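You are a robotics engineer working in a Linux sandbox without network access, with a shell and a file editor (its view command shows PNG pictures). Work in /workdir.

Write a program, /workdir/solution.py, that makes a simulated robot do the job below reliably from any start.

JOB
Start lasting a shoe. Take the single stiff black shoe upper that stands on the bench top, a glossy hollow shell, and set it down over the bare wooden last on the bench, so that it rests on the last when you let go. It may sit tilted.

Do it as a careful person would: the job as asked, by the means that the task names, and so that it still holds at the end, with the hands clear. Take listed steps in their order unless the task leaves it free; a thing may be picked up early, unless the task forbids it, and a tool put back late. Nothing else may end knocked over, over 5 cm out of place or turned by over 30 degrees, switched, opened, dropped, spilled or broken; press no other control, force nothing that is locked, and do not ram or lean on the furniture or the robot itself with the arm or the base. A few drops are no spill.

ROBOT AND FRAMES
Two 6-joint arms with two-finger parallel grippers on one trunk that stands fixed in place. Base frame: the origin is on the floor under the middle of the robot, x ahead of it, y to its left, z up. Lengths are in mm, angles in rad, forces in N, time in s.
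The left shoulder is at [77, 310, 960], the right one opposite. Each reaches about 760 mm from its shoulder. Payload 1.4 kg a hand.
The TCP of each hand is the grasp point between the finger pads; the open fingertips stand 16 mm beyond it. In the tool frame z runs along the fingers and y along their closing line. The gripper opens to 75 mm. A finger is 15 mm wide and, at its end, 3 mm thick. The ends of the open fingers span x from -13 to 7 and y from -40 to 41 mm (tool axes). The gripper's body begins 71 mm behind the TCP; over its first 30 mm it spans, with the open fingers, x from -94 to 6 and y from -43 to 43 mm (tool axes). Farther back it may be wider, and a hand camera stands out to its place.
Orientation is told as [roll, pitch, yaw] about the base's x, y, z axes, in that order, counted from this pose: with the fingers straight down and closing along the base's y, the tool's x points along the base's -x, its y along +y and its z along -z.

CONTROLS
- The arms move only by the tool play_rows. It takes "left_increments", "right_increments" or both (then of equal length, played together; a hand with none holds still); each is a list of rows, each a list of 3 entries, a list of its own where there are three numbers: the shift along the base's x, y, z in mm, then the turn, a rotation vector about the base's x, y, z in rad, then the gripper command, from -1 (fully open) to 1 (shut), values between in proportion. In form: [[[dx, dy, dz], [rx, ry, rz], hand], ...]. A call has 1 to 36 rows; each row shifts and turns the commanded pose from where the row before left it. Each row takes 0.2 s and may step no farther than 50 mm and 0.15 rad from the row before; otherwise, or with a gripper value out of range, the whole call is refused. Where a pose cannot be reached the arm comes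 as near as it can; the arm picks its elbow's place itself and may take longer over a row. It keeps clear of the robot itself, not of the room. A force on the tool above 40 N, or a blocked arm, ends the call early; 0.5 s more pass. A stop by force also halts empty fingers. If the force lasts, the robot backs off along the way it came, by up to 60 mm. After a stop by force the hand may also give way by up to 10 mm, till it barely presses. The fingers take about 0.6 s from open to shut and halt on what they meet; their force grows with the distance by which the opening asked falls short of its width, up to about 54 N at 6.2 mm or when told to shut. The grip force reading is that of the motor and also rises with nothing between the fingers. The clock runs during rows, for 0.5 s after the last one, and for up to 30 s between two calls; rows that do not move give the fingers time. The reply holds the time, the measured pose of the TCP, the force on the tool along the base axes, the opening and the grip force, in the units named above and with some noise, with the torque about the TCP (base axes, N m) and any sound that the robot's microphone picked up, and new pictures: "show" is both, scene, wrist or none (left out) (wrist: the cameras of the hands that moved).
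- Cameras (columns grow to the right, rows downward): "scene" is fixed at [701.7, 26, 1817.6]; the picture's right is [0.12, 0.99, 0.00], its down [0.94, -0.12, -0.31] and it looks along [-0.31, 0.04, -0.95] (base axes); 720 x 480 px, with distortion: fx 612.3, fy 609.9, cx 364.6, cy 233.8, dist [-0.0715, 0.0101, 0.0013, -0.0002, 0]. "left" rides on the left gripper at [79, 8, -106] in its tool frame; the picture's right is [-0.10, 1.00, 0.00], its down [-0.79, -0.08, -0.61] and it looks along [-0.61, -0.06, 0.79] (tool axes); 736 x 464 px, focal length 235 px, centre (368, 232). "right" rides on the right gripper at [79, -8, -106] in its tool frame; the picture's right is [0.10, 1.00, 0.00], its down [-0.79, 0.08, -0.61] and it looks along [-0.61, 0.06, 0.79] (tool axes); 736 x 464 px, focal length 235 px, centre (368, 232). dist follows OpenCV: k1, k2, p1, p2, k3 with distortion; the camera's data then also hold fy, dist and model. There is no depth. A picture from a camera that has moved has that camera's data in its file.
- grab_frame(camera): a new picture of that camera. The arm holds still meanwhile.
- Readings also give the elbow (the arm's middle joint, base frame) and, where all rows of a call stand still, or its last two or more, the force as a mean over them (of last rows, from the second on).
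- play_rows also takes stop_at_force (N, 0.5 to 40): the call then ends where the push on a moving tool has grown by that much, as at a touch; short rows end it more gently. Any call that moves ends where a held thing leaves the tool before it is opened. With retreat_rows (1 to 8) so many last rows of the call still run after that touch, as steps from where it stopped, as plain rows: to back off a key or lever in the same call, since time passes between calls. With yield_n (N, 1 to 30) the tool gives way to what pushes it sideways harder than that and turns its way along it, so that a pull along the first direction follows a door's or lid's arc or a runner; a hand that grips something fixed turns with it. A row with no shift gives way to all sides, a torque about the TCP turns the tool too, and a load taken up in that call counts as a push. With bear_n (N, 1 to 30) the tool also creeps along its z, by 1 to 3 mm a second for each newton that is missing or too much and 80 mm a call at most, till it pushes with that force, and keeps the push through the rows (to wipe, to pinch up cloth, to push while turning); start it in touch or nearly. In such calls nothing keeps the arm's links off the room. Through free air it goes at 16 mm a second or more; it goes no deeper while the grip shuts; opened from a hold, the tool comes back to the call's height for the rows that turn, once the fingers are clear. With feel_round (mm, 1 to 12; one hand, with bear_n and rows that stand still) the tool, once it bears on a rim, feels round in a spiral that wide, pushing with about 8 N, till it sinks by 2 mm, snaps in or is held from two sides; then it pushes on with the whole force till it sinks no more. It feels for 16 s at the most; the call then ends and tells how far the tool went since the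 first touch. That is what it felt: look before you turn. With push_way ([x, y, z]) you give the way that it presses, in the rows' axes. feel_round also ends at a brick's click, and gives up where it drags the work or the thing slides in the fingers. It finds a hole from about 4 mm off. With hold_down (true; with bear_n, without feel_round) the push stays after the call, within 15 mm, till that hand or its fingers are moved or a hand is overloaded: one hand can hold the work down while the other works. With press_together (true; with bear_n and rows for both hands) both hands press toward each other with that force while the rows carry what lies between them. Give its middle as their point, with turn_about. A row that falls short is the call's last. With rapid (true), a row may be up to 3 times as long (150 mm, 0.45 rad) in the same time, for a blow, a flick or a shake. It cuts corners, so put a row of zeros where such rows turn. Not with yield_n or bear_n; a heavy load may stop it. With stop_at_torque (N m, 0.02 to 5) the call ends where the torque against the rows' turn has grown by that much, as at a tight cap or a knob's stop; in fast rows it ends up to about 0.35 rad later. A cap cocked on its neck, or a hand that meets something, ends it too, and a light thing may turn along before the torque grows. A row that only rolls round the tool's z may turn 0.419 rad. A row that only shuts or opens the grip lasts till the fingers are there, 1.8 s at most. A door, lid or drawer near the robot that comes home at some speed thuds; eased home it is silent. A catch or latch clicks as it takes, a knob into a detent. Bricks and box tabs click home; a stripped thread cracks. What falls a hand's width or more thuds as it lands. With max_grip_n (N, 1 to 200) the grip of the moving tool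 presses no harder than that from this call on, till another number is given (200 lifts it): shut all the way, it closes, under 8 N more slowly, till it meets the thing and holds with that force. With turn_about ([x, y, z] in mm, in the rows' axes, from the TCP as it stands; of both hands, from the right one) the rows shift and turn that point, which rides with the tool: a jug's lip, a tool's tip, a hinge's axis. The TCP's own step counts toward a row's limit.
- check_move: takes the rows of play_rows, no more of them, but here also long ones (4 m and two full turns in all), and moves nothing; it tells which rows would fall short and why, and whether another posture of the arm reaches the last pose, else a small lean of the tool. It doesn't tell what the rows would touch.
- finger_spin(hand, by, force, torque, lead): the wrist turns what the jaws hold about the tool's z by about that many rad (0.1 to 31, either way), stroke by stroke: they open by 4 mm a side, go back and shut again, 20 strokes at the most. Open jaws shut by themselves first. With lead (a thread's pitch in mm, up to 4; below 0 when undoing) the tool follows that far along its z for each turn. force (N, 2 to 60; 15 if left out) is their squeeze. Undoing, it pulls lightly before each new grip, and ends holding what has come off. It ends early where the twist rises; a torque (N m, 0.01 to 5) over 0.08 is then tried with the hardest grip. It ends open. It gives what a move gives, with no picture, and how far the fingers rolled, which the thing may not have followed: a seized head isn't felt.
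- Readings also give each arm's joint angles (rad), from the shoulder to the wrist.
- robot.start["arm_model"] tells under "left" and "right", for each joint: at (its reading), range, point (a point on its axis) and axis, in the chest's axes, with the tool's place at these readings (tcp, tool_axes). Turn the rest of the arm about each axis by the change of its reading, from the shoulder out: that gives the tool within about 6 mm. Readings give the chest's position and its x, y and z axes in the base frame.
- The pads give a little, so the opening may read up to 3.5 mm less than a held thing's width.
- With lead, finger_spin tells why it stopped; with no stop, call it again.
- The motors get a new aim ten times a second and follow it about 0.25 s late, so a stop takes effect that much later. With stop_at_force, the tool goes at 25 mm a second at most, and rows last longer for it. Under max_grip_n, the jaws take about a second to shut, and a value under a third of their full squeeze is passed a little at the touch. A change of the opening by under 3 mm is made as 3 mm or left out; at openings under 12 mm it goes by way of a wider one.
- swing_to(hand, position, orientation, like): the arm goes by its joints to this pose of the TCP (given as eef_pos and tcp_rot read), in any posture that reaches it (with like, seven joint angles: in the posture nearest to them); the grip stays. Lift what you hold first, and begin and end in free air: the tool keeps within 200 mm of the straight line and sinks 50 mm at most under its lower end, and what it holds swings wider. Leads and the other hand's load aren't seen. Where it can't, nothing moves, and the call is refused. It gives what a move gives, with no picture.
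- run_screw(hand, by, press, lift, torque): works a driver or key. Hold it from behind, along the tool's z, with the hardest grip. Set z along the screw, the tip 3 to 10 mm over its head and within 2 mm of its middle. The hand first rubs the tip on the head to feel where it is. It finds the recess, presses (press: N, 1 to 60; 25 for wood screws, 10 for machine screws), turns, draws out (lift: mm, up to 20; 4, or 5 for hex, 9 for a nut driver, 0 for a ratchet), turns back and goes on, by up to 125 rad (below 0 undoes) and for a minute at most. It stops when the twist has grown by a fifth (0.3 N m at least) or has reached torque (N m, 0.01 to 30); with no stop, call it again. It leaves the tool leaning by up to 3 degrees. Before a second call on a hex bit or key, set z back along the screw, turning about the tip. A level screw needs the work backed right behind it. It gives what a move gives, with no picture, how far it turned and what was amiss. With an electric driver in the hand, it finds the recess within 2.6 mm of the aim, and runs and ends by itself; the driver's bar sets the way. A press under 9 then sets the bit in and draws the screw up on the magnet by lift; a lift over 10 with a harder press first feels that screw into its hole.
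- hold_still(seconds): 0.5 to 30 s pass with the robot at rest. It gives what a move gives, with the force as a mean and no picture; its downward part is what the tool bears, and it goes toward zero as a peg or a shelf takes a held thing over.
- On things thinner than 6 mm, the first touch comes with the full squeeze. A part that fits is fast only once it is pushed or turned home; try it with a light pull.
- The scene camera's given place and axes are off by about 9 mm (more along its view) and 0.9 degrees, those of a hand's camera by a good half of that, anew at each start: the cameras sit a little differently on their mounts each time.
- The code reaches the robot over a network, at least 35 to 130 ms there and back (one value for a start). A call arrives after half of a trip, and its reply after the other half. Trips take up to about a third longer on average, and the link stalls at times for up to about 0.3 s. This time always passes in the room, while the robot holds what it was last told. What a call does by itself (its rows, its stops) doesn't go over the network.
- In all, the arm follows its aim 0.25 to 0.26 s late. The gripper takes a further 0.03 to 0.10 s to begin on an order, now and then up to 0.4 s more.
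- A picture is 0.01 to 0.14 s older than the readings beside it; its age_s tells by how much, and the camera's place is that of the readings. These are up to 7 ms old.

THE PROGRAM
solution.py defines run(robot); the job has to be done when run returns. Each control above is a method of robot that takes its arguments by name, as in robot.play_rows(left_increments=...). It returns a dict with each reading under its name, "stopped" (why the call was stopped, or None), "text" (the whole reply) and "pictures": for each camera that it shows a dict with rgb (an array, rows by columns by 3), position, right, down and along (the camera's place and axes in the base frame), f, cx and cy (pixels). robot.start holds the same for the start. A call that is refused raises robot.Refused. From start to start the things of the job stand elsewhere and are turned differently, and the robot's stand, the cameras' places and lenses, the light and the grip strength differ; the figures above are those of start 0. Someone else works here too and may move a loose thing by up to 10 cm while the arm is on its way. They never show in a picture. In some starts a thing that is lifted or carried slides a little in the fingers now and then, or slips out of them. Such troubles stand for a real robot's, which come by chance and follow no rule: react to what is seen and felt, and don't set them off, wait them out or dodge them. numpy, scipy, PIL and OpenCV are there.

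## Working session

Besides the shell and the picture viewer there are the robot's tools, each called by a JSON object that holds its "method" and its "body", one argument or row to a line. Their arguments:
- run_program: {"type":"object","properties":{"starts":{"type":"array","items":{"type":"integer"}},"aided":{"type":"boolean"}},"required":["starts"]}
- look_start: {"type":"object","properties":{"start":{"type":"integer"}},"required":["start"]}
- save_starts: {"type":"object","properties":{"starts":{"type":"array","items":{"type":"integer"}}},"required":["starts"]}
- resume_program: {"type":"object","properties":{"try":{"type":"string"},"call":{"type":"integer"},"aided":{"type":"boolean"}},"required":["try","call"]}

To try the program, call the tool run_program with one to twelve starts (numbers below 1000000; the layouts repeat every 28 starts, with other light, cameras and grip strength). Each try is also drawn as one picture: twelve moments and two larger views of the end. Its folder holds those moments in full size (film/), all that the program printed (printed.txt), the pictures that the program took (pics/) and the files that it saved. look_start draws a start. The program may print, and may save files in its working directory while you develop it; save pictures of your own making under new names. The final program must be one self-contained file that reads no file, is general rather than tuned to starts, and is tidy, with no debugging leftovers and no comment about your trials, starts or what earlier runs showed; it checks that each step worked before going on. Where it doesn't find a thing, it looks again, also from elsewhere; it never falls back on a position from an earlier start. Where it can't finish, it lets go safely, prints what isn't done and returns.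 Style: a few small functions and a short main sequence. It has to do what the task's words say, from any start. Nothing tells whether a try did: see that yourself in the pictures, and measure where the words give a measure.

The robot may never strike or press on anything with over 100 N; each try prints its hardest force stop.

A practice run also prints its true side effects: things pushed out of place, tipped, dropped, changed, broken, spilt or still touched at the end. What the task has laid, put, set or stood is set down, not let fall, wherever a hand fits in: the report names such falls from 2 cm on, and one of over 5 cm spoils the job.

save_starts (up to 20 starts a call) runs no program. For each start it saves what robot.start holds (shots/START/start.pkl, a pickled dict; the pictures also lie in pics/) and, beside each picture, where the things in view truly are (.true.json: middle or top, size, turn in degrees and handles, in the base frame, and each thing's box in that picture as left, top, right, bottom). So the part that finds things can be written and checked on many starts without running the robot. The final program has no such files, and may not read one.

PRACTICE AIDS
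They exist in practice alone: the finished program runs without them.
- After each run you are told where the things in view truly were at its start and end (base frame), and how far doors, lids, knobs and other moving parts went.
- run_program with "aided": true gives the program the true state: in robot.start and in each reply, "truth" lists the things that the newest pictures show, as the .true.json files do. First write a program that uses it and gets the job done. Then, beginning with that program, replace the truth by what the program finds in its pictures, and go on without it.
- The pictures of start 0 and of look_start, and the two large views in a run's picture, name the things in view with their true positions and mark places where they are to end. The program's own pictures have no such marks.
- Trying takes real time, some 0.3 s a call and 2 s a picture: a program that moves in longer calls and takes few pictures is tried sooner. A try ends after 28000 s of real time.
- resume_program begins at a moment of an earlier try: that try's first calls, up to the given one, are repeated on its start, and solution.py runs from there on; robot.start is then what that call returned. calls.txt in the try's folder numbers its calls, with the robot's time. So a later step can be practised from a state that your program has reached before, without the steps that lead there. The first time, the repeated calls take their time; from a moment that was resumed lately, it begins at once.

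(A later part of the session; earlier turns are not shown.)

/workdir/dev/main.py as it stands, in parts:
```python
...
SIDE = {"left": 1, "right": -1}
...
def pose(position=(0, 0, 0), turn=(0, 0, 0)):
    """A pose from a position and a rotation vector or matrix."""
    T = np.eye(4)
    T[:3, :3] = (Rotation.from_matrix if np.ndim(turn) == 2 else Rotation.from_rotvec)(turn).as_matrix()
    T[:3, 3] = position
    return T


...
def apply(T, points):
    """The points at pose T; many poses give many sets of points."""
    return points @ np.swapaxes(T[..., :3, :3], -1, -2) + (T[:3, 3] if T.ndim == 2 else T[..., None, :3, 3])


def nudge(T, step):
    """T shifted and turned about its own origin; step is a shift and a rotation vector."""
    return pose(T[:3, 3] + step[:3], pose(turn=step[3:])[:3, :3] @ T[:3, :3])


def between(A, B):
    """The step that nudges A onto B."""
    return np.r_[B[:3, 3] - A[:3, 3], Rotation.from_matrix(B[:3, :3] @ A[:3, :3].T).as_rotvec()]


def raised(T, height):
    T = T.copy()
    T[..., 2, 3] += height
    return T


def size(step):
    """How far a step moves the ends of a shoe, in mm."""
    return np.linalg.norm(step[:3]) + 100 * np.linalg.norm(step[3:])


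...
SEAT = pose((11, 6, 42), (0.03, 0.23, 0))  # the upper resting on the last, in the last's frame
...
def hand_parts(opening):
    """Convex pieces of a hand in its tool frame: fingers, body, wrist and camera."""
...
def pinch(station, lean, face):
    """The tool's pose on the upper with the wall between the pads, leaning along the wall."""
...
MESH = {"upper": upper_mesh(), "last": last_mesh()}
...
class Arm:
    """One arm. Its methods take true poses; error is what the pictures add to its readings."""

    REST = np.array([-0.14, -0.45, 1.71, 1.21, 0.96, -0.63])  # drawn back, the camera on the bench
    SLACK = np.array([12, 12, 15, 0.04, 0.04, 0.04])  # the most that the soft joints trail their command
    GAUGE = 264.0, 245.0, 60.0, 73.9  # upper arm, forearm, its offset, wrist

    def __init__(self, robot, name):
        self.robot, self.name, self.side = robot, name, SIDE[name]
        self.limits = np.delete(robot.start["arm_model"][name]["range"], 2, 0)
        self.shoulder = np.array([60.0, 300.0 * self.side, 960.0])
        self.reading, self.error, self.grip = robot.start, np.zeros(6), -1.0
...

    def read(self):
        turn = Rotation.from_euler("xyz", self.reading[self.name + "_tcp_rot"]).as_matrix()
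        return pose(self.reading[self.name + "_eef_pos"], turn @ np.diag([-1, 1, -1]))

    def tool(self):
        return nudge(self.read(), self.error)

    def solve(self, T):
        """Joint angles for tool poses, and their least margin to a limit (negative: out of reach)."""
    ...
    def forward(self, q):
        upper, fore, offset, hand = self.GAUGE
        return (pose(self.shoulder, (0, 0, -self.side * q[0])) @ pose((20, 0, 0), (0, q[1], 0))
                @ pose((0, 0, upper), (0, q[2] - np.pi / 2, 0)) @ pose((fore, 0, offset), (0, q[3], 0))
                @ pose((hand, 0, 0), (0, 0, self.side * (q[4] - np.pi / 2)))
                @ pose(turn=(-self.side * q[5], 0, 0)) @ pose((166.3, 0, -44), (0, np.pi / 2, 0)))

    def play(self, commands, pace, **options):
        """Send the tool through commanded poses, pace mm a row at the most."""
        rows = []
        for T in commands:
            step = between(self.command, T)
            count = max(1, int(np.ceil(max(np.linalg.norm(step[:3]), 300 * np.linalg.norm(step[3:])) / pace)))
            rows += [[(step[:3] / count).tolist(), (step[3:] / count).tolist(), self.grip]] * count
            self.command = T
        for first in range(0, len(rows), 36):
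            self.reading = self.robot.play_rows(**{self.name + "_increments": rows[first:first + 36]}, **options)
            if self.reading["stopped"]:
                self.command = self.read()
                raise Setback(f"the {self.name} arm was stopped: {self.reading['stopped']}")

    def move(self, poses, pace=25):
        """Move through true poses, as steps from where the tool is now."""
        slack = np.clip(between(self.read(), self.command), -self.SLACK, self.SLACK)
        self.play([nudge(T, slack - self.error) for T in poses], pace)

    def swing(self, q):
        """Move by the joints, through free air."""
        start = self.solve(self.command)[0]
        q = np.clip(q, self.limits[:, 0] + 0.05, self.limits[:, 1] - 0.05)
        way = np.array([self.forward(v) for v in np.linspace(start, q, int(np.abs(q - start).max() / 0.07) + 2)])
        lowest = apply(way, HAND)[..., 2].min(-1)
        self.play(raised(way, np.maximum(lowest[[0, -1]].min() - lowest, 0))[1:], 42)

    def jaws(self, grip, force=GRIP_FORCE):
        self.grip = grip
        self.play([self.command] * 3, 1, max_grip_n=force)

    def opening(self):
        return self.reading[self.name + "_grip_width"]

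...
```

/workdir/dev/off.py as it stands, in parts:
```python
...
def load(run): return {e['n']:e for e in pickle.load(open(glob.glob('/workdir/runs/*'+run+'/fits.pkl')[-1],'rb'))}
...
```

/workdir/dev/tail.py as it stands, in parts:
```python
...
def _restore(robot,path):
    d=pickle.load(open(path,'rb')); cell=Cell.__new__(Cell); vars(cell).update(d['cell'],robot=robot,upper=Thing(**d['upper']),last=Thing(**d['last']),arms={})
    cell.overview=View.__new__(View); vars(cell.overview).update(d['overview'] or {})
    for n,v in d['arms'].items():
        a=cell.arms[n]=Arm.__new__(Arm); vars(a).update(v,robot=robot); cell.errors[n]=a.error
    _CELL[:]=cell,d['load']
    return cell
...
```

View /workdir/start0/pics/000_scene.png

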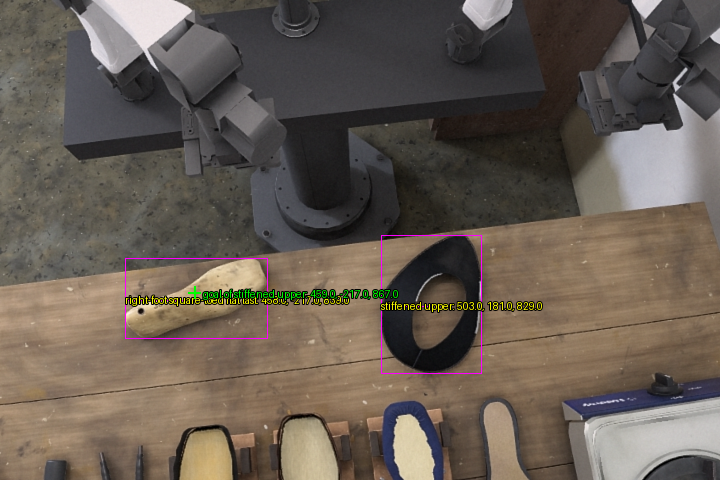

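```bash
cd /workdir/dev && ls ../runs/017_start28 ../runs/017_start28/film; cat ../runs/017_start28/log.txt | cut -c1-260; cat sim.py | head -80; cat clear.py fr.py
```

```text
../runs/017_start28:
calls.txt
film
film.png
fits.pkl
log.txt
moves.pkl
o01.jpg
o02.jpg
o03.jpg
o04.jpg
o05.jpg
o06.jpg
o07.jpg
o08.jpg
o09.jpg
o10.jpg
o11.jpg
o12.jpg
o13.jpg
o14.jpg
o15.jpg
o16.jpg
o17.jpg
o18.jpg
o19.jpg
pics
printed.txt
solution.py
state27.pkl
state32.pkl
state36.pkl
state40.pkl
state44.pkl
state48.pkl

../runs/017_start28/film:
00_0s.png
01_8s.png
02_20s.png
03_28s.png
04_39s.png
05_46s.png
06_64s.png
07_74s.png
08_75s.png
09_85s.png
10_104s.png
11_110s.png
#1/9 follow<survey U(501 186 800|0 -0 150) g0.00 rel(366 -164 1|-0 -0 41) c[366, -164, 30] d10/12 s968/968 l595/631 r836/836 | s536/557 l443/480 r256/265
      TRUE c[367, -159, 29] dyaw 42 tilt 0 last [458.0, -217.0, 839.0] 107.0
PLAN left 16 None near/far 385 685
   . 14.5 jaws<<lambda><pick l 3 [300.2, 256.5, 1131.6] F [1.2, 1.3, -0.4] w 24.1 0.1 
   . 19.1 swing<pick<_run l 20 [485.8, 196.1, 963.2] F [0.5, 1.1, 2.9] w 24.1 0.0 
   . 20.3 move<pick<_run l 3 [491.7, 191.8, 906.6] F [-1.8, 1.2, 3.2] w 24.1 0.1 
#2/15 follow<pick U(502 185 800|0 -0 149) g0.00 rel(366 -164 2|-0 -0 41) c[366, -164, 31] d2/1 s537/537 l712/738 r812/812 | s525/556 l91/124 r262/265
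      TRUE c[367, -159, 29] dyaw 42 tilt 0 last [458.0, -217.0, 839.0] 107.0
   . 21.7 move<pick<_run l 3 [530.8, 202.9, 871.8] F [-3.1, 0.6, 1.3] w 24.1 0.1 
#3/19 follow<pick U(501 186 800|0 0 149) g0.00 rel(367 -164 2|-0 -0 41) c[367, -164, 31] d2/0 s423/423 l593/625 r665/665 | s539/556 l74/79 r265/265
      TRUE c[367, -159, 29] dyaw 42 tilt 0 last [458.0, -217.0, 839.0] 107.0
   . 24.0 move<pick<_run l 7 [570.4, 196.9, 849.5] F [-6.6, 0.5, 2.7] w 24.1 0.0 
   . 26.7 jaws<<lambda><pick l 3 [573.3, 195.9, 851.9] F [-2.2, -0.3, 1.3] w 1.8 17.6 
   . 27.8 jaws<<lambda><pick l 3 [573.3, 196.0, 852.0] F [-1.6, 0.2, 0.9] w 5.8 0.0 
   . 29.2 jaws<<lambda><pick l 3 [573.8, 195.7, 852.6] F [-2.0, 0.2, 1.8] w 1.4 34.0 
   . 30.7 move<pick<_run l 5 [569.5, 197.1, 870.5] F [-0.6, 0.1, -2.8] w 1.4 34.6 
#4/27 follow<look_at_load U(501 199 818|-3 -3 146) g0.01 rel(381 -168 19|-3 -3 38) c[379, -168, 49] d23/1 s270/270 l507/511 r455/475 | s539/556 l102/102 r258/265 hold(-10 -2 -2|-1 -0 -5)
      TRUE c[381, -164, 48] dyaw 38 tilt 3 last [458.0, -217.0, 839.0] 107.0
   . 38.9 move<carry<_run l 36 [559.9, -108.6, 965.1] F [-6.8, 7.2, -1.4] w 1.4 34.8 
   . 42.2 move<carry<_run l 15 [518.4, -228.2, 967.1] F [-3.2, 6.2, 0.1] w 1.4 34.3  left hand out of reach, approached as far as the arm can: row 14 (row 14: the arm is stretched; short by 6.0 mm and 0.0 rad)
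#5/32 follow<look_at_load U(468 -193 910|-2 1 108) g0.00 rel(17 -16 110|-2 0 0) c[17, -15, 139] d8/2 s309/328 l504/520 r555/568 | s6/6 l51/73 r94/94 hold(-9 -2 -2|-1 0 -5)
      TRUE c[20, -16, 135] dyaw 1 tilt 1 last [458.0, -217.0, 839.0] 107.0
   . 45.5 move<_run<run l 12 [498.6, -222.3, 929.5] F [5.6, -8.0, -0.9] w 1.8 16.9 
#6/36 follow<look_at_load U(447 -197 866|2 11 109) g0.01 rel(21 6 66|2 11 1) c[26, 4, 95] d3/0 s335/335 l507/518 r443/443 | s0/0 l31/87 r22/22 hold(-9 -2 -1|-1 0 -6)
      TRUE c[29, 5, 91] dyaw 1 tilt 12 last [458.0, -217.0, 839.0] 107.0
#7/36 follow<look_at_load U(447 -197 866|2 11 109) g0.01 rel(18 7 66|2 11 3) c[23, 6, 95] d3/6 s335/335 l506/518 r443/443 | s0/0 l51/87 r23/23 hold(-9 -2 -1|-1 0 -6)
      TRUE c[29, 5, 91] dyaw 1 tilt 12 last [458.0, -217.0, 839.0] 107.0
   . 55.1 move<_run<run l 4 [496.4, -225.9, 924.9] F [6.5, -8.7, -1.4] w 1.8 17.2 
#8/40 follow<look_at_load U(447 -201 859|2 14 105) g0.00 rel(13 9 59|2 14 -1) c[20, 8, 88] d1/0 s344/344 l469/513 r448/448 | s0/0 l36/83 r18/18 hold(-9 -1 -2|-1 1 -6)
      TRUE c[25, 8, 84] dyaw -2 tilt 15 last [458.0, -217.0, 839.0] 107.0
#9/40 follow<look_at_load U(447 -201 859|2 14 105) g0.00 rel(13 10 59|2 14 -3) c[20, 9, 87] d2/6 s344/344 l469/513 r448/448 | s0/0 l31/80 r18/23 hold(-9 -1 -2|-1 1 -6)
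      TRUE c[25, 8, 84] dyaw -2 tilt 15 last [458.0, -217.0, 839.0] 107.0
   . 63.9 move<_run<run l 3 [502.1, -221.9, 926.9] F [0.8, -1.5, 0.5] w 1.8 17.2 
#10/44 follow<look_at_load U(452 -200 861|2 14 108) g0.01 rel(14 4 61|1 14 1) c[21, 3, 90] d2/2 s350/350 l515/517 r450/450 | s0/0 l38/89 r22/22 hold(-9 -2 -2|-1 0 -6)
      TRUE c[26, 3, 86] dyaw 1 tilt 15 last [458.0, -217.0, 839.0] 107.0
#11/44 follow<look_at_load U(452 -200 861|2 14 108) g0.01 rel(15 4 61|1 14 0) c[22, 3, 90] d2/2 s350/350 l515/517 r450/450 | s0/0 l39/84 r23/23 hold(-9 -2 -2|-1 0 -6)
      TRUE c[26, 3, 86] dyaw 1 tilt 15 last [458.0, -217.0, 839.0] 107.0
   . 73.6 move<_run<run l 4 [503.1, -224.2, 911.6] F [-2.7, 2.3, 1.0] w 1.8 17.0 
#12/48 follow<look_at_load U(453 -202 846|2 14 109) g0.05 rel(12 4 46|2 14 1) c[19, 1, 76] d1/1 s346/346 l499/501 r431/431 | s0/0 l64/113 r16/16 hold(-9 -2 -1|-1 0 -5)
      TRUE c[23, 1, 71] dyaw 1 tilt 15 last [458.0, -217.0, 839.0] 107.0
   . 75.3 jaws<<lambda><_run l 3 [503.8, -224.8, 910.3] F [-2.2, 3.1, 0.8] w 5.4 0.1 
#13/52 follow<_look_free U(456 -200 850|18 14 114) g0.00 rel(13 0 50|17 14 8) c[20, -8, 77] d32/4 s123/320 l219/551 r126/266 | s0/0 l34/183 r18/18
      TRUE c[16, -32, 58] dyaw 7 tilt 43 last [458.0, -217.0, 839.0] 107.0
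#14/52 follow<_look_free U(454 -200 849|18 14 116) g0.00 rel(16 16 49|17 13 15) c[24, 9, 76] d31/25 s123/320 l206/552 r139/291 | s0/16 l26/217 r0/0
      TRUE c[16, -32, 58] dyaw 7 tilt 43 last [458.0, -217.0, 839.0] 107.0
  ! the upper is not where it was expected
   . 84.5 jaws<<lambda><_run l 3 [507.7, -224.4, 915.4] F [-1.3, 1.3, 0.7] w 25.6 0.1 
#15/56 follow<_look_free U(456 -201 847|16 15 114) g0.00 rel(13 0 47|16 15 7) c[20, -7, 74] d27/0 s90/314 l225/622 r111/320 | s0/12 l0/188 r13/13
      TRUE c[15, -34, 57] dyaw 9 tilt 41 last [458.0, -217.0, 839.0] 106.0
#16/56 follow<_look_free U(456 -200 848|16 15 114) g0.00 rel(16 9 48|16 15 7) c[24, 3, 75] d27/11 s79/314 l225/620 r104/312 | s0/0 l22/196 r0/0
      TRUE c[15, -34, 57] dyaw 9 tilt 41 last [458.0, -217.0, 839.0] 106.0
  ! the upper is not where it was expected
   . 95.2 move<_run<run l 6 [482.6, -190.5, 915.1] F [4.1, -4.4, -0.9] w 25.6 0.1 
#17/60 follow<_look_free U(451 -185 836|11 19 106) g0.00 rel(32 -0 36|10 18 -2) c[41, -6, 63] d38/3 s123/415 l58/629 r211/511 | s57/77 l0/196 r0/0
      TRUE c[48, -13, 57] dyaw 20 tilt 38 last [458.0, -217.0, 839.0] 106.0
#18/60 follow<_look_free U(450 -185 836|11 19 107) g0.00 rel(34 13 37|10 19 4) c[44, 8, 64] d38/19 s113/408 l68/625 r171/457 | s69/83 l55/264 r0/0
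      TRUE c[48, -13, 57] dyaw 20 tilt 38 last [458.0, -217.0, 839.0] 106.0
  ! the upper is not where it was expected
   . 103.9 move<_run<run l 3 [480.5, -186.0, 963.7] F [-0.7, 1.1, -4.3] w 25.6 0.1 
#19/66 follow<survey U(453 -185 845|37 10 125) g0.00 rel(40 -2 45|37 10 18) c[49, -18, 68] d98/13 s940/940 l93/870 r636/665 | s210/210 l0/62 r35/35
      TRUE c[48, -16, 57] dyaw 19 tilt 41 last [458.0, -217.0, 839.0] 106.0
import numpy as np, main as M
from scipy.ndimage import map_coordinates
from scipy.spatial.transform import Rotation as Rot
S=np.load('sdf.npy'); G=np.stack(np.gradient(S,2.0),-1)
def look(P):
    c=((P-[-170,-110,-10])/2).T
    return map_coordinates(S,c,order=1,mode='nearest')
def grad(P):
    c=((P-[-170,-110,-10])/2).T
    g=np.stack([map_coordinates(G[...,k],c,order=1,mode='nearest') for k in range(3)],-1); return g/np.linalg.norm(g,axis=1,keepdims=True)
s,t=np.arange(96)/6,np.linspace(0,1,12)[:,None,None]
Ud=(1-t)*M.LOWER_RIM(s)+t*M.TOP_RIM(s)
A=np.linalg.norm(np.cross(np.gradient(Ud,axis=0),np.roll(Ud,-1,1)-Ud),axis=2).ravel(); Up=Ud.reshape(-1,3); A/=A.sum()
com=A@Up; Q=Up-com; I=(A*(Q*Q).sum(1)).sum()*np.eye(3)-(Q*A[:,None]).T@Q
def P6(v): return M.pose(v[:3],Rot.from_euler('xyz',v[3:],degrees=True).as_matrix())
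def fmt(T): return '(%.0f %.0f %.0f|%.0f %.0f %.0f)'%(*T[:3,3],*Rot.from_matrix(T[:3,:3]).as_euler('xyz',degrees=True))
def settle(T,mu,th=2.0,T_end=1.0,dt=4e-4):
    R=T[:3,:3].copy(); x=M.apply(T,com); v=np.zeros(3); w=np.zeros(3); k=2e4; anchor=np.zeros((2,len(Q),3))
    for i in range(int(T_end/dt)):
        r=Q@R.T
        if i%25==0:
            P=x+r; near=np.where(look(P)<th+8)[0]; low=np.where(P[:,2]<8)[0]
        F=np.array([0,0,-9810.]); Tq=np.zeros(3)
        for j,idx in enumerate((near,low)):
            if not len(idx): continue
            P=x+r[idx]; d=(th-look(P)) if j==0 else 1-P[:,2]
            anchor[j,idx[d<=0]]=0
            c=idx[d>0]
            if not len(c): continue
            n=grad(x+r[c]) if j==0 else np.tile([0,0,1.],(len(c),1)); d=d[d>0]
            vel=v+np.cross(w,r[c]); vn=(vel*n).sum(1); vt=vel-vn[:,None]*n
            damp=150/len(c)
            fn=np.maximum(k*d-damp*vn,0)
            a=anchor[j,c]+vt*dt; a-=n*(a*n).sum(1)[:,None]; ft=-k*a-damp*vt; m=np.linalg.norm(ft,axis=1); sc=np.minimum(1,mu*fn/(m+1e-9))
            anchor[j,c]=a*sc[:,None]; f=ft*sc[:,None]+fn[:,None]*n
            F+=f.sum(0); Tq+=np.cross(r[c],f).sum(0)
        v+=F*dt; w+=R@np.linalg.solve(I,R.T@Tq)*dt; x=x+v*dt; R=Rot.from_rotvec(w*dt).as_matrix()@R
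    T=M.pose(x-R@com,R); P=M.apply(T,Up)
    return T,P[:,2].min(),look(P).min(),np.linalg.norm(v)
def touch(T,th=2.0):
    for dz in np.arange(40,-40,-0.5):
        P=M.apply(M.raised(T,dz),Up)
        if look(P).min()<th or P[:,2].min()<1: return M.raised(T,dz)
if __name__=='__main__':
    print('com',com)
    for v in ((2,2,37,0,9,0),(-3,6,31,12,5,-10),(-9,3,11,7,-6,-11)):
        P=M.apply(P6(np.array(v,float)),Up); d=look(P); o=np.argsort(d)
        print(v,'low',P[:,2].min().round(1),Up[P[:,2].argmin()].round(),'sd',[(d[Up[:,0]<-60].min().round(1),Up[Up[:,0]<-60][d[Up[:,0]<-60].argmin()].round()),(d[Up[:,0]>20].min().round(1),Up[Up[:,0]>20][d[Up[:,0]>20].argmin()].round())])
    for mu in (0.3,0.5,0.8):
      for v in ((2,2,37,0,9,0),(4,5,39,0,9,0),(10,5,39,0,12,0),(14,5,39,0,15,0),(-4,5,39,0,4,0)):
        T=touch(P6(np.array(v,float))); E,low,sd,sp=settle(T,mu)
        print(mu,fmt(T),'->',fmt(E),'c',M.apply(E,np.array([0,0,29.])).round(),'low %.0f sd %.1f v %.0f'%(low,sd,sp),flush=True)
from sim import *
from main import *
from scipy.spatial import ConvexHull
s,t=np.arange(192)/12,np.linspace(0,1,20)[:,None,None]
UP=((1-t)*LOWER_RIM(s)+t*TOP_RIM(s)).reshape(-1,3)
neck = box((-22, 6), (0, 7), (-10,))
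PARTS=[ConvexHull(p) for p in (np.r_[neck, box((-7, 7), (0, 3), (16,))], np.r_[neck, box((-88, 0), (0, 26), (-57, -71))])]
LP=last_mesh(); LP=np.stack([map_coordinates(np.concatenate([LP,LP[:,:1]],1)[...,k],np.meshgrid(np.linspace(0,30,60),np.linspace(0,20,50)),order=1).ravel() for k in range(3)],-1)
def dist(P): return min((P@h.equations[:,:3].T+h.equations[:,3]).max(1).min() for h in PARTS)
def body(P): return np.linalg.norm(np.maximum(np.abs(P-(-44,0,-121))-(50,43,50),0),axis=1).min()
seat=P6(np.array([9,5,41,2,12,0.]))
def pinch(station, lean, face, depth=18):
    down = LOWER_RIM(station) - TOP_RIM(station)
    normal = unit(np.cross(down, 0.7 * TOP_RIM(station, 1) + 0.3 * LOWER_RIM(station, 1)))
    down = unit(np.cross(TOP_RIM(station, 1), normal))
    y, z = face * normal, apply(pose(turn=normal * lean), down)
    return pose(TOP_RIM(station) + down * (depth-16 + 8 * np.cos(lean)) - 8 * z, np.c_[np.cross(y, z), y, z])
def clear(T,back=(0,10,20,30)):
    U=apply(np.linalg.inv(T),UP); L=apply(np.linalg.inv(seat@T),LP)
    ins=np.sign(apply(np.linalg.inv(T),np.array([-20,0,10.]))[1])
    f=lambda P,d:min(dist(P*(1,ins,1)-(0,d,-b)) for b in back)
    return max((min(f(U,d)-2,f(L,d)),d) for d in (8,10,12,14,16))+(min(body(U)-2,body(L)),ins)
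if __name__=='__main__':
  for face in (1,-1):
    for st in np.arange(3,13.1,0.5):
        row=''
        for lean in range(-4,3) if face==1 else range(-1,6):
            c=clear(pinch(st,np.radians(10*lean),face)); row+=' |%2d:%4.1f@%-2d b%2.0f'%(lean,*c[:3]) if c[0]>4 else ' |'+' '*14
        print('%2d %4.1f'%(face,st),c[3],row,flush=True)
from off import *
import sys
np.set_printoptions(precision=1,suppress=True,linewidth=200)
for p in sorted(glob.glob('/workdir/runs/%s*/moves.pkl'%sys.argv[1])):
    start,MV=pickle.load(open(p,'rb'))
    class R: pass
    R.start=start; arms={n:Arm(R,n) for n in SIDE}; D={n:[] for n in SIDE}
    for k,out in MV:
        n='left' if 'left_increments' in k else 'right'; a=arms[n]; qs=[a.solve(a.command)[0]]
        for d,r,g in k[n+'_increments']: a.command=nudge(a.command,np.r_[d,r]); qs.append(a.solve(a.command)[0])
        q0=a.solve(a.read())[0]; a.reading=out; q=a.solve(a.read())[0]
        D[n].append((qs[-1]-q,q-q0,qs[-1]-qs[max(0,len(qs)-4)],q))
    n=max(D,key=lambda n:len(D[n])); print(p,n)
    for s,dq,dl,q in D[n]:
        if np.abs(dl).max()>1e-6: print(' slack',s*1000,' lastcmd',np.round(dl*1000),' moved',np.round(dq*1000))
```

```bash
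cd /workdir/dev && cat ../runs/017_start28/calls.txt | sed -n 30,52p | cut -c1-150; cat > exp.py <<'EOF'
def _run(robot):
    cell=_restore(robot,'/workdir/runs/017_start28/state36.pkl'); arm=cell.arms['left']
    arm.move([raised(arm.tool(),40)])
    np.set_printoptions(precision=1,suppress=True,linewidth=200)
    q0=arm.solve(arm.command)[0]; r0=arm.solve(arm.read())[0]
    J=lambda: np.delete(np.array(arm.reading['left_joint angles']),2)
    out=[]
    def go(q,tag,n=1):
        arm.play([arm.forward(q)]*n,50)
        out.append((tag,q-q0,arm.solve(arm.read())[0]-r0,J(),arm.reading['left_force']))
    for k in range(3): go(q0,'hold',3)
    for j in range(6):
        for v in list(range(0,41,8))+list(range(32,-41,-8))+list(range(-32,1,8)):
            q=q0.copy(); q[j]+=v/1000; go(q,j)
    for k in range(3): go(q0,'hold',3)
    pickle.dump((out,q0-r0),open('steps.pkl','wb'))
EOF
cat main.py tail.py exp.py > ../solution.py
```

```text
30 42.3 s grab_frame
31 42.3 s grab_frame
32 42.4 s grab_frame
33 45.5 s play_rows
34 45.5 s grab_frame
35 45.6 s grab_frame
36 45.7 s grab_frame
37 55.1 s play_rows
38 55.1 s grab_frame
39 55.2 s grab_frame
40 55.3 s grab_frame
41 63.9 s play_rows
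42 64.0 s grab_frame
43 64.0 s grab_frame
44 64.1 s grab_frame
45 73.6 s play_rows
46 73.7 s grab_frame
47 73.8 s grab_frame
48 73.8 s grab_frame
49 75.3 s play_rows
50 75.4 s grab_frame
51 75.5 s grab_frame
52 75.5 s grab_frame
```

{"method": "resume_program", "body": {
  "try": "017_start28",
  "call": 36,
  "aided": true
}}

```text
start 28: the program ran to its end; ended at 150 s after 133 calls; force stops 0; side effects: upper stack is still touched; picture: runs/018_start28/film.png
truly, at the start (base frame, mm): stiffened upper middle [503.0, 181.0, 829.0], turned 149.0 degrees; right-foot square-toed flat last middle [458.0, -217.0, 839.0], turned 107.0 degrees
truly, at the end (base frame, mm): stiffened upper middle [445.0, -189.0, 940.0], turned 108.0 degrees; right-foot square-toed flat last middle [458.0, -217.0, 839.0], turned 107.0 degrees; lasting margin middle [721.0, -198.0, 900.0], its own corners [[790.0, -170.0, 887.0], [672.0, -169.0, 914.0], [672.0, -222.0, 914.0], [790.0, -238.0, 887.0]], 44% lying open; lasting margin middle [721.0, -52.0, 901.0], its own corners [[790.0, -13.0, 887.0], [672.0, -28.0, 915.0], [672.0, -81.0, 916.0], [790.0, -81.0, 887.0]], 49% lying open; shoe on its last middle [790.0, -200.0, 853.0], turned 180.0 degrees; pincer handle middle [780.0, -335.0, 809.0], turned to 10.0 degrees (shut 0.0, open 42.0); pincers middle [778.0, -356.0, 809.0], turned 9.0 degrees; shoe on its last middle [790.0, -51.0, 853.0], turned -180.0 degrees; shoe hammer middle [825.0, -474.0, 814.0], turned -7.0 degrees; shoe on its last middle [790.0, 99.0, 853.0], turned -180.0 degrees
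truly, parts that move: bench stove knob turns from 0 (shut) to 150 (open) degrees: 0 at the start, 0 to 0 on the way, 0 at the end; pincer handle turns from 0 (shut) to 42 (open) degrees: 10 at the start, 10 to 10 on the way, 10 at the end
```

```bash
cd /workdir/dev && python3 -c "
import pickle,numpy as np
np.set_printoptions(precision=0,suppress=True,linewidth=220)
out,s0=pickle.load(open('../runs/018_start28/steps.pkl','rb'))
print(s0*1000)
for t,c,r,J,F in out[:3]+out[-3:]: print(t,r*1000,F)
for j in range(6):
    rows=[o for o in out if o[0]==j]
    print(j,'cmd ',np.array([o[1][j] for o in rows])*1000)
    print(j,'read',np.array([o[2][j] for o in rows])*1000)
    print(j,'J   ',np.array([o[3][j]-out[0][3][j] for o in rows])*1000)
    print(j,'others',np.array([np.ptp([o[2][k] for o in rows]) for k in range(6)])*1000)
"

```

```text
[ 23.  24. -94.  41.   9.   5.]
hold [ 0. -1.  1. -2.  2.  0.] [0.1, 0.1, -3.7]
hold [ 0. -0.  0. -1.  2. -0.] [-0.1, -0.8, -2.3]
hold [ 1. -1. -1.  0.  2.  0.] [-0.4, 0.2, -2.5]
hold [  1. -22.  -2.  -1.  -0.  -2.] [-1.0, 1.2, -0.1]
hold [  1. -21.  -4.  -0.  -0.  -2.] [-0.1, 2.0, 0.2]
hold [  1. -21.  -4.  -0.  -0.  -2.] [-1.3, 0.8, -0.4]
0 cmd  [  0.   8.  16.  24.  32.  40.  32.  24.  16.   8.   0.  -8. -16. -24. -32. -40. -32. -24. -16.  -8.   0.]
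0 read [  1.   5.  11.  19.  31.  36.  35.  29.  20.  14.   7.  -3. -11. -17. -29. -37. -33. -27. -20. -11.  -2.]
0 J    [  0.   5.  10.  19.  31.  36.  35.  29.  21.  15.   7.  -4. -11. -18. -30. -37. -33. -26. -19. -11.  -2.]
0 others [73.  6. 27. 22.  7.  7.]
1 cmd  [  0.   8.  16.  24.  32.  40.  32.  24.  16.   8.   0.  -8. -16. -24. -32. -40. -32. -24. -16.  -8.   0.]
1 read [ -7.  -6.  -5.  -5.  -3.   7.   7.   5.   5.   4.   3.  -2. -13. -18. -32. -42. -40. -40. -41. -41. -35.]
1 J    [ -7.  -6.  -6.  -6.  -4.   7.   7.   5.   5.   5.   3.  -2. -13. -18. -33. -42. -40. -40. -40. -40. -37.]
1 others [ 2. 49. 13. 18.  5.  3.]
2 cmd  [  0.   8.  16.  24.  32.  40.  32.  24.  16.   8.   0.  -8. -16. -24. -32. -40. -32. -24. -16.  -8.   0.]
2 read [ -6.  -5.   2.  10.  15.  22.  22.  19.  11.  -8.  -9. -16. -20. -40. -43. -63. -54. -45. -34. -29. -14.]
2 J    [ -7.  -7.   2.   9.  14.  21.  21.  16.  11. -10. -12. -17. -24. -42. -45. -66. -56. -45. -38. -31. -15.]
2 others [ 3. 14. 86. 16.  8.  4.]
3 cmd  [  0.   8.  16.  24.  32.  40.  32.  24.  16.   8.   0.  -8. -16. -24. -32. -40. -32. -24. -16.  -8.   0.]
3 read [  7.   7.   7.  24.  24.  40.  37.  35.  22.  18.   5.   5.  -7. -21. -17. -17. -20. -16. -13.  -7.   9.]
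3 J    [  9.   9.   9.  26.  26.  42.  38.  38.  23.  19.   5.   7.  -5. -17. -16. -17. -19. -14. -12.  -5.  11.]
3 others [ 2.  2. 12. 61.  3.  5.]
4 cmd  [  0.   8.  16.  24.  32.  40.  32.  24.  16.   8.   0.  -8. -16. -24. -32. -40. -32. -24. -16.  -8.   0.]
4 read [ -2.   7.  12.  24.  32.  37.  37.  31.  25.  12.   8.  -5.  -7. -22. -29. -32. -35. -25. -17. -11.  -6.]
4 J    [ -4.   5.  12.  21.  29.  34.  34.  27.  24.  10.   5.  -6.  -9. -23. -30. -35. -37. -28. -21. -13.  -7.]
4 others [ 4.  3.  9. 11. 72.  3.]
5 cmd  [  0.   8.  16.  24.  32.  40.  32.  24.  16.   8.   0.  -8. -16. -24. -32. -40. -32. -24. -16.  -8.   0.]
5 read [  1.   8.  12.  22.  27.  36.  32.  30.  19.  12.   8.  -6. -11. -17. -25. -39. -36. -31. -19. -15.  -4.]
5 J    [  0.   7.  14.  23.  26.  37.  33.  31.  19.  12.   7.  -7. -10. -17. -24. -38. -37. -31. -19. -14.  -3.]
5 others [ 5.  2. 14. 17.  9. 75.]
```

```bash
cd /workdir/dev && cp main.py main_v3.py && python3 - <<'EOF'
s=open('main.py').read()
old=s[s.index('    REST = np.array([-0.14'):s.index('    def read(self):')]
new='''    UPRIGHT = np.array([-0.14, -0.45, 1.71, 1.21, 0.96, -0.63])  # drawn back, the fingers before the wall
    REST = np.array([-0.14, -0.45, 1.71, 1.51, 0.96, -0.63])  # drawn back, the camera on the bench
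    SLACK = np.array([25, 25, 25, 0.07, 0.07, 0.07])  # the most that the soft joints trail their command
    FRICTION = np.array([4, 15, 7, 6, 4, 4]) / 1000  # how far friction keeps each joint behind its command
    GAUGE = 264.0, 245.0, 60.0, 73.9  # upper arm, forearm, its offset, wrist

    def __init__(self, robot, name):
        self.robot, self.name, self.side = robot, name, SIDE[name]
        self.limits = np.delete(robot.start["arm_model"][name]["range"], 2, 0)
        self.shoulder = np.array([60.0, 300.0 * self.side, 960.0])
        self.reading, self.error, self.grip = robot.start, np.zeros(6), -1.0
        self.load = None  # while it holds the upper: the tool's pose on it
        self.command, self.lag = self.read(), np.zeros(6)

'''
s=s.replace(old,new)
s=s.replace('''            self.command = T
        for first''','''            self.lag = np.clip(self.lag + self.solve(T)[0] - self.solve(self.command)[0], -self.FRICTION, self.FRICTION)
            self.command = T
        for first''')
old=s[s.index('    def move(self, poses'):s.index('    def swing(self, q)')]
new='''    def move(self, poses, pace=25):
        """Move through true poses, as steps from where the tool is now; joints that turn back are led by their friction."""
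        slack = np.clip(between(self.read(), self.command), -self.SLACK, self.SLACK)
        aims = np.array([nudge(T, slack - self.error) for T in (self.tool(), *poses)])
        q, lag, commands = self.solve(aims)[0], self.lag, []
        for k, turn in enumerate(np.diff(q, axis=0)):
            lag = np.clip(lag + 4 * turn, -self.FRICTION, self.FRICTION)
            lead = between(self.forward(q[k]), self.forward(q[k] + lag - self.lag))
            commands += [nudge(T, lead) for T in aims[k + (k > 0):k + 2]]
        self.play(commands, pace)

    def creep(self, T):
        """Move straight to a true pose, in short legs that each make good the one before."""
        start = self.tool()
        step = between(start, T)
        for share in np.linspace(0, 1, int(size(step) / 14) + 2)[1:]:
            self.move([nudge(start, share * step)], 5)

'''
s=s.replace(old,new)
open('main.py','w').write(s)
EOF
cat > exp.py <<'EOF'
def _run(robot):
    cell=_restore(robot,'/workdir/runs/017_start28/state36.pkl'); arm=cell.arms['left']; arm.lag=np.zeros(6)
    arm.move([nudge(arm.tool(),np.array([-25,25,60,0,0,0]))]); base=arm.tool()
    out=[]
    for F in (0,1,1.4):
        arm.FRICTION=Arm.FRICTION*F; rng=np.random.default_rng(0)
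        for k in range(14):
            T=nudge(base,np.r_[rng.normal(0,6,3),rng.normal(0,0.015,3)]); r=[]
            for n in range(4): arm.move([T],5); r.append(between(arm.tool(),T))
            out.append(r)
    pickle.dump(np.array(out).reshape(3,14,4,6),open('steps.pkl','wb'))
EOF
cat main.py tail.py exp.py > ../solution.py
```

```text
(no output)
```

{"method": "resume_program", "body": {
  "try": "017_start28",
  "call": 36,
  "aided": true
}}

```text
start 28: the program ran to its end; ended at 281 s after 169 calls; force stops 0; side effects: upper stack is still touched; picture: runs/019_start28/film.png
truly, at the start (base frame, mm): stiffened upper middle [503.0, 181.0, 829.0], turned 149.0 degrees; right-foot square-toed flat last middle [458.0, -217.0, 839.0], turned 107.0 degrees
truly, at the end (base frame, mm): stiffened upper middle [419.0, -159.0, 972.0], turned 107.0 degrees; right-foot square-toed flat last middle [458.0, -217.0, 839.0], turned 107.0 degrees; lasting margin middle [721.0, -198.0, 900.0], its own corners [[790.0, -170.0, 887.0], [672.0, -169.0, 914.0], [672.0, -222.0, 914.0], [790.0, -238.0, 887.0]], 44% lying open; lasting margin middle [721.0, -52.0, 901.0], its own corners [[790.0, -13.0, 887.0], [672.0, -28.0, 915.0], [672.0, -81.0, 916.0], [790.0, -81.0, 887.0]], 49% lying open; shoe on its last middle [790.0, -200.0, 853.0], turned 180.0 degrees; shoe on its last middle [790.0, -51.0, 853.0], turned -180.0 degrees; pincer handle middle [780.0, -335.0, 809.0], turned to 10.0 degrees (shut 0.0, open 42.0); pincers middle [778.0, -356.0, 809.0], turned 9.0 degrees
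truly, parts that move: pincer handle turns from 0 (shut) to 42 (open) degrees: 10 at the start, 10 to 10 on the way, 10 at the end
```

```bash
cd /workdir/dev && python3 -c "
import pickle,numpy as np
np.set_printoptions(precision=1,suppress=True,linewidth=220)
D=pickle.load(open('../runs/019_start28/steps.pkl','rb'))*[1,1,1,57.3,57.3,57.3]
print(np.sqrt((D**2).mean(1)))
"

```

```text
[[[2.  1.7 8.7 0.8 0.6 0.2]
  [0.9 0.7 4.4 0.5 0.3 0.2]
  [0.6 0.7 2.1 0.2 0.2 0.1]
  [0.6 1.  1.8 0.2 0.2 0.2]]

 [[1.1 1.  2.8 0.2 0.2 0.3]
  [1.  1.  1.1 0.2 0.1 0.2]
  [1.1 1.1 1.5 0.2 0.1 0.3]
  [1.1 0.8 1.2 0.2 0.1 0.2]]

 [[1.2 1.5 6.7 0.7 0.3 0.2]
  [1.5 1.3 6.3 0.6 0.3 0.2]
  [1.9 1.7 6.7 0.5 0.4 0.3]
  [1.9 1.3 5.7 0.4 0.4 0.3]]]
```

```bash
cd /workdir/dev && cat > clear2.py <<'EOF'
from main import *
from itertools import combinations
from scipy.ndimage import zoom
from scipy.spatial import KDTree
import time
SKIN={n:KDTree(zoom(np.concatenate([m,m[:,:1]],1),(90/len(m) if n=='last' else 8,3,1),order=1).reshape(-1,3)) for n,m in MESH.items()}
HS=np.concatenate([np.linspace(a,b,int(np.linalg.norm(a-b)/6)+2) for part in hand_parts(25)[:5] for a,b in combinations(part,2)])
HS=np.unique(HS,axis=0); print(len(HS))
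def cl(name,T,tools): return np.minimum(SKIN[name].query(apply(np.linalg.inv(T)@tools,HS),distance_upper_bound=15)[0].min(-1),15)
t=time.time()
B=pose((-9,3,11),Rotation.from_euler('xyz',(7,-6,-5),degrees=True).as_matrix()); C=pose((11,-14,36),Rotation.from_euler('xyz',(38,12,5),degrees=True).as_matrix()); D=pose((2,17,31),Rotation.from_euler('xyz',(-22,12,-5),degrees=True).as_matrix())
for face in (1,-1):
  for st in np.arange(3,13.1,0.5):
    row=''
    for lean in range(-5,2) if face==1 else range(-1,6):
        T=pinch(st,np.radians(10*lean),face); W=np.array([T@pose((0,0,-b)) for b in (0,12,24)])
        c=cl('upper',np.eye(4),W).min()
        row+=' |%2d:%4.1f A%2.0f B%2.0f C%2.0f D%2.0f'%(lean,c,*(cl('last',np.eye(4),X@W).min() for X in (SEAT,B,C,D))) if c>4.5 else ' |'+' '*23
    if row.strip(' |'): print('%2d %4.1f'%(face,st),row)
print(time.time()-t)
EOF
python3 clear2.py
```

```text
2010
 1  3.0  |                        |-4: 7.0 A15 B 0 C13 D15 |-3: 6.2 A15 B 0 C14 D15 |-2: 5.6 A15 B 0 C14 D15 |                        |                        |                       
 1  3.5  |-5: 4.7 A15 B 0 C12 D15 |-4: 8.8 A15 B 0 C13 D15 |-3: 9.7 A15 B 0 C13 D15 |-2: 9.7 A15 B 0 C13 D15 |                        |                        |                       
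 1  4.0  |                        |-4: 9.2 A15 B 0 C12 D15 |-3:11.3 A15 B 0 C11 D15 |-2:11.7 A15 B 0 C11 D15 |-1: 6.6 A15 B 0 C12 D15 |                        |                       
 1  4.5  |-5: 6.8 A15 B 1 C11 D15 |-4:10.0 A15 B 0 C11 D15 |-3:10.7 A15 B 0 C10 D15 |-2:11.3 A15 B 1 C10 D15 |-1:11.4 A15 B 0 C11 D15 |                        |                       
 1  5.0  |                        |-4: 4.8 A15 B 0 C10 D15 |-3: 8.9 A15 B 1 C10 D15 |-2:11.7 A15 B 0 C10 D15 |-1:11.4 A15 B 1 C10 D15 | 0:10.7 A15 B 1 C10 D15 |                       
 1  5.5  |                        |                        |-3: 4.9 A15 B 1 C10 D15 |-2: 9.2 A15 B 0 C10 D15 |-1:11.8 A15 B 1 C10 D15 | 0:11.3 A15 B 0 C10 D15 | 1: 9.3 A15 B 0 C10 D15
 1  6.0  |                        |                        |                        |-2: 7.4 A15 B 0 C12 D15 |-1:11.3 A15 B 0 C11 D15 | 0:11.3 A15 B 0 C11 D15 | 1: 9.6 A15 B 0 C11 D15
 1  6.5  |                        |                        |                        |-2: 7.4 A15 B 0 C15 D15 |-1:10.4 A15 B 0 C15 D15 | 0: 9.8 A15 B 0 C15 D15 | 1: 6.6 A15 B 0 C15 D15
 1  7.0  |                        |                        |                        |-2: 7.7 A15 B 0 C15 D15 |-1: 8.1 A15 B 1 C15 D15 | 0: 6.6 A15 B 0 C15 D15 |                       
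 1  7.5  |                        |                        |                        |-2: 4.9 A15 B 1 C15 D15 |-1: 5.2 A15 B 1 C15 D15 |                        |                       
 1  8.0  |                        |                        |                        |-2: 4.7 A15 B 0 C15 D15 |                        |                        |                       
 1  8.5  |                        |                        |-3: 5.6 A15 B 0 C15 D15 |-2: 5.7 A15 B 0 C15 D14 |                        |                        |                       
 1  9.0  |                        |-4: 7.0 A15 B 0 C15 D11 |-3: 8.5 A15 B 0 C15 D10 |-2: 8.2 A15 B 0 C15 D 9 |                        |                        |                       
 1  9.5  |-5: 7.2 A15 B 0 C15 D 8 |-4: 9.3 A15 B 0 C15 D 7 |-3:10.3 A15 B 0 C15 D 6 |-2: 8.5 A15 B 0 C15 D 6 |                        |                        |                       
 1 10.0  |-5: 9.3 A15 B 1 C15 D 6 |-4:10.7 A15 B 0 C15 D 5 |-3:11.3 A15 B 0 C15 D 6 |-2: 7.4 A15 B 0 C15 D 6 |                        |                        |                       
 1 10.5  |-5: 9.3 A15 B 0 C15 D 7 |-4:10.5 A15 B 0 C15 D 7 |-3:11.2 A15 B 0 C15 D 6 |-2: 7.6 A15 B 0 C15 D 7 |                        |                        |                       
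 1 11.0  |-5: 5.3 A15 B 0 C15 D 7 |-4: 9.7 A15 B 0 C15 D 7 |-3:10.5 A15 B 0 C15 D 7 |-2:11.1 A15 B 0 C15 D 7 |-1: 6.1 A15 B 0 C15 D 7 |                        |                       
 1 11.5  |                        |                        |                        |-2: 7.4 A15 B 0 C15 D 7 |-1: 8.5 A15 B 1 C15 D 7 |                        |                       
 1 12.0  |                        |                        |                        |-2: 5.1 A15 B 0 C15 D 7 |-1: 5.5 A15 B 0 C15 D 7 |                        |                       
 1 12.5  |                        |                        |                        |                        |-1: 4.9 A15 B 0 C15 D 8 |                        |                       
-1  3.0  |                        | 0: 5.4 A15 B 0 C14 D15 | 1: 6.3 A15 B 0 C14 D15 |                        |                        |                        |                       
-1  3.5  |                        | 0:10.7 A15 B 0 C13 D15 | 1: 9.5 A15 B 1 C13 D15 | 2: 6.8 A15 B 0 C13 D15 |                        |                        |                       
-1  4.0  |-1: 5.3 A15 B 0 C12 D15 | 0:10.3 A15 B 0 C12 D15 | 1:11.1 A15 B 1 C12 D15 | 2: 8.3 A15 B 0 C12 D15 | 3: 5.6 A15 B 0 C12 D15 |                        |                       
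-1  4.5  |                        | 0: 9.9 A15 B 0 C11 D15 | 1:10.6 A15 B 0 C11 D15 | 2:11.0 A15 B 0 C11 D15 | 3: 8.0 A15 B 1 C11 D15 |                        |                       
-1  5.0  |                        |                        | 1:10.7 A15 B 0 C10 D15 | 2:11.5 A15 B 0 C10 D15 | 3:11.5 A15 B 1 C10 D15 | 4:10.9 A15 B 0 C10 D15 | 5: 6.5 A15 B 0 C10 D15
-1  5.5  |                        |                        | 1: 4.6 A15 B 0 C10 D15 | 2:11.4 A15 B 0 C 9 D15 | 3:11.9 A15 B 0 C 9 D15 | 4:11.4 A15 B 0 C 9 D15 | 5:10.5 A15 B 0 C10 D15
-1  6.0  |                        |                        |                        | 2: 8.5 A15 B 0 C11 D15 | 3:11.7 A15 B 1 C11 D15 | 4:11.4 A15 B 0 C12 D15 | 5:10.7 A15 B 0 C13 D15
-1  6.5  |                        |                        |                        | 2: 7.2 A15 B 0 C15 D15 | 3:10.6 A15 B 0 C15 D15 | 4: 9.9 A15 B 0 C15 D15 | 5: 8.9 A15 B 1 C15 D15
-1  7.0  |                        |                        |                        | 2: 7.0 A15 B 0 C15 D15 | 3: 8.2 A15 B 1 C15 D15 | 4: 6.6 A15 B 1 C15 D15 |                       
-1  7.5  |                        |                        |                        | 2: 5.2 A15 B 1 C15 D15 | 3: 4.8 A15 B 1 C15 D15 |                        |                       
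-1  8.0  |                        |                        |                        | 2: 4.6 A15 B 0 C15 D15 |                        |                        |                       
-1  8.5  |                        |                        | 1: 5.2 A15 B 0 C15 D15 | 2: 5.3 A15 B 0 C15 D15 |                        |                        |                       
-1  9.0  |                        | 0: 6.8 A15 B 0 C15 D 9 | 1: 8.2 A15 B 0 C15 D10 | 2: 8.6 A15 B 0 C15 D11 |                        |                        |                       
-1  9.5  |                        | 0: 9.1 A15 B 0 C15 D 6 | 1:10.2 A15 B 0 C15 D 7 | 2: 8.5 A15 B 1 C15 D 7 |                        |                        |                       
-1 10.0  |-1: 6.7 A15 B 1 C15 D 6 | 0:10.5 A15 B 0 C15 D 6 | 1: 9.9 A15 B 0 C15 D 5 | 2: 5.9 A15 B 0 C15 D 5 |                        |                        |                       
-1 10.5  |-1: 8.4 A15 B 0 C15 D 7 | 0:10.3 A15 B 0 C15 D 6 | 1: 8.8 A15 B 0 C15 D 6 | 2: 5.4 A15 B 0 C15 D 6 |                        |                        |                       
-1 11.0  |                        | 0: 9.5 A15 B 0 C15 D 7 | 1:10.3 A15 B 0 C15 D 7 | 2: 8.0 A15 B 0 C15 D 7 | 3: 4.9 A15 B 0 C15 D 7 |                        |                       
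-1 11.5  |                        |                        | 1: 7.7 A15 B 0 C15 D 7 | 2: 6.8 A15 B 0 C15 D 7 | 3: 5.5 A15 B 0 C15 D 7 |                        |                       
2.1547582149505615
```

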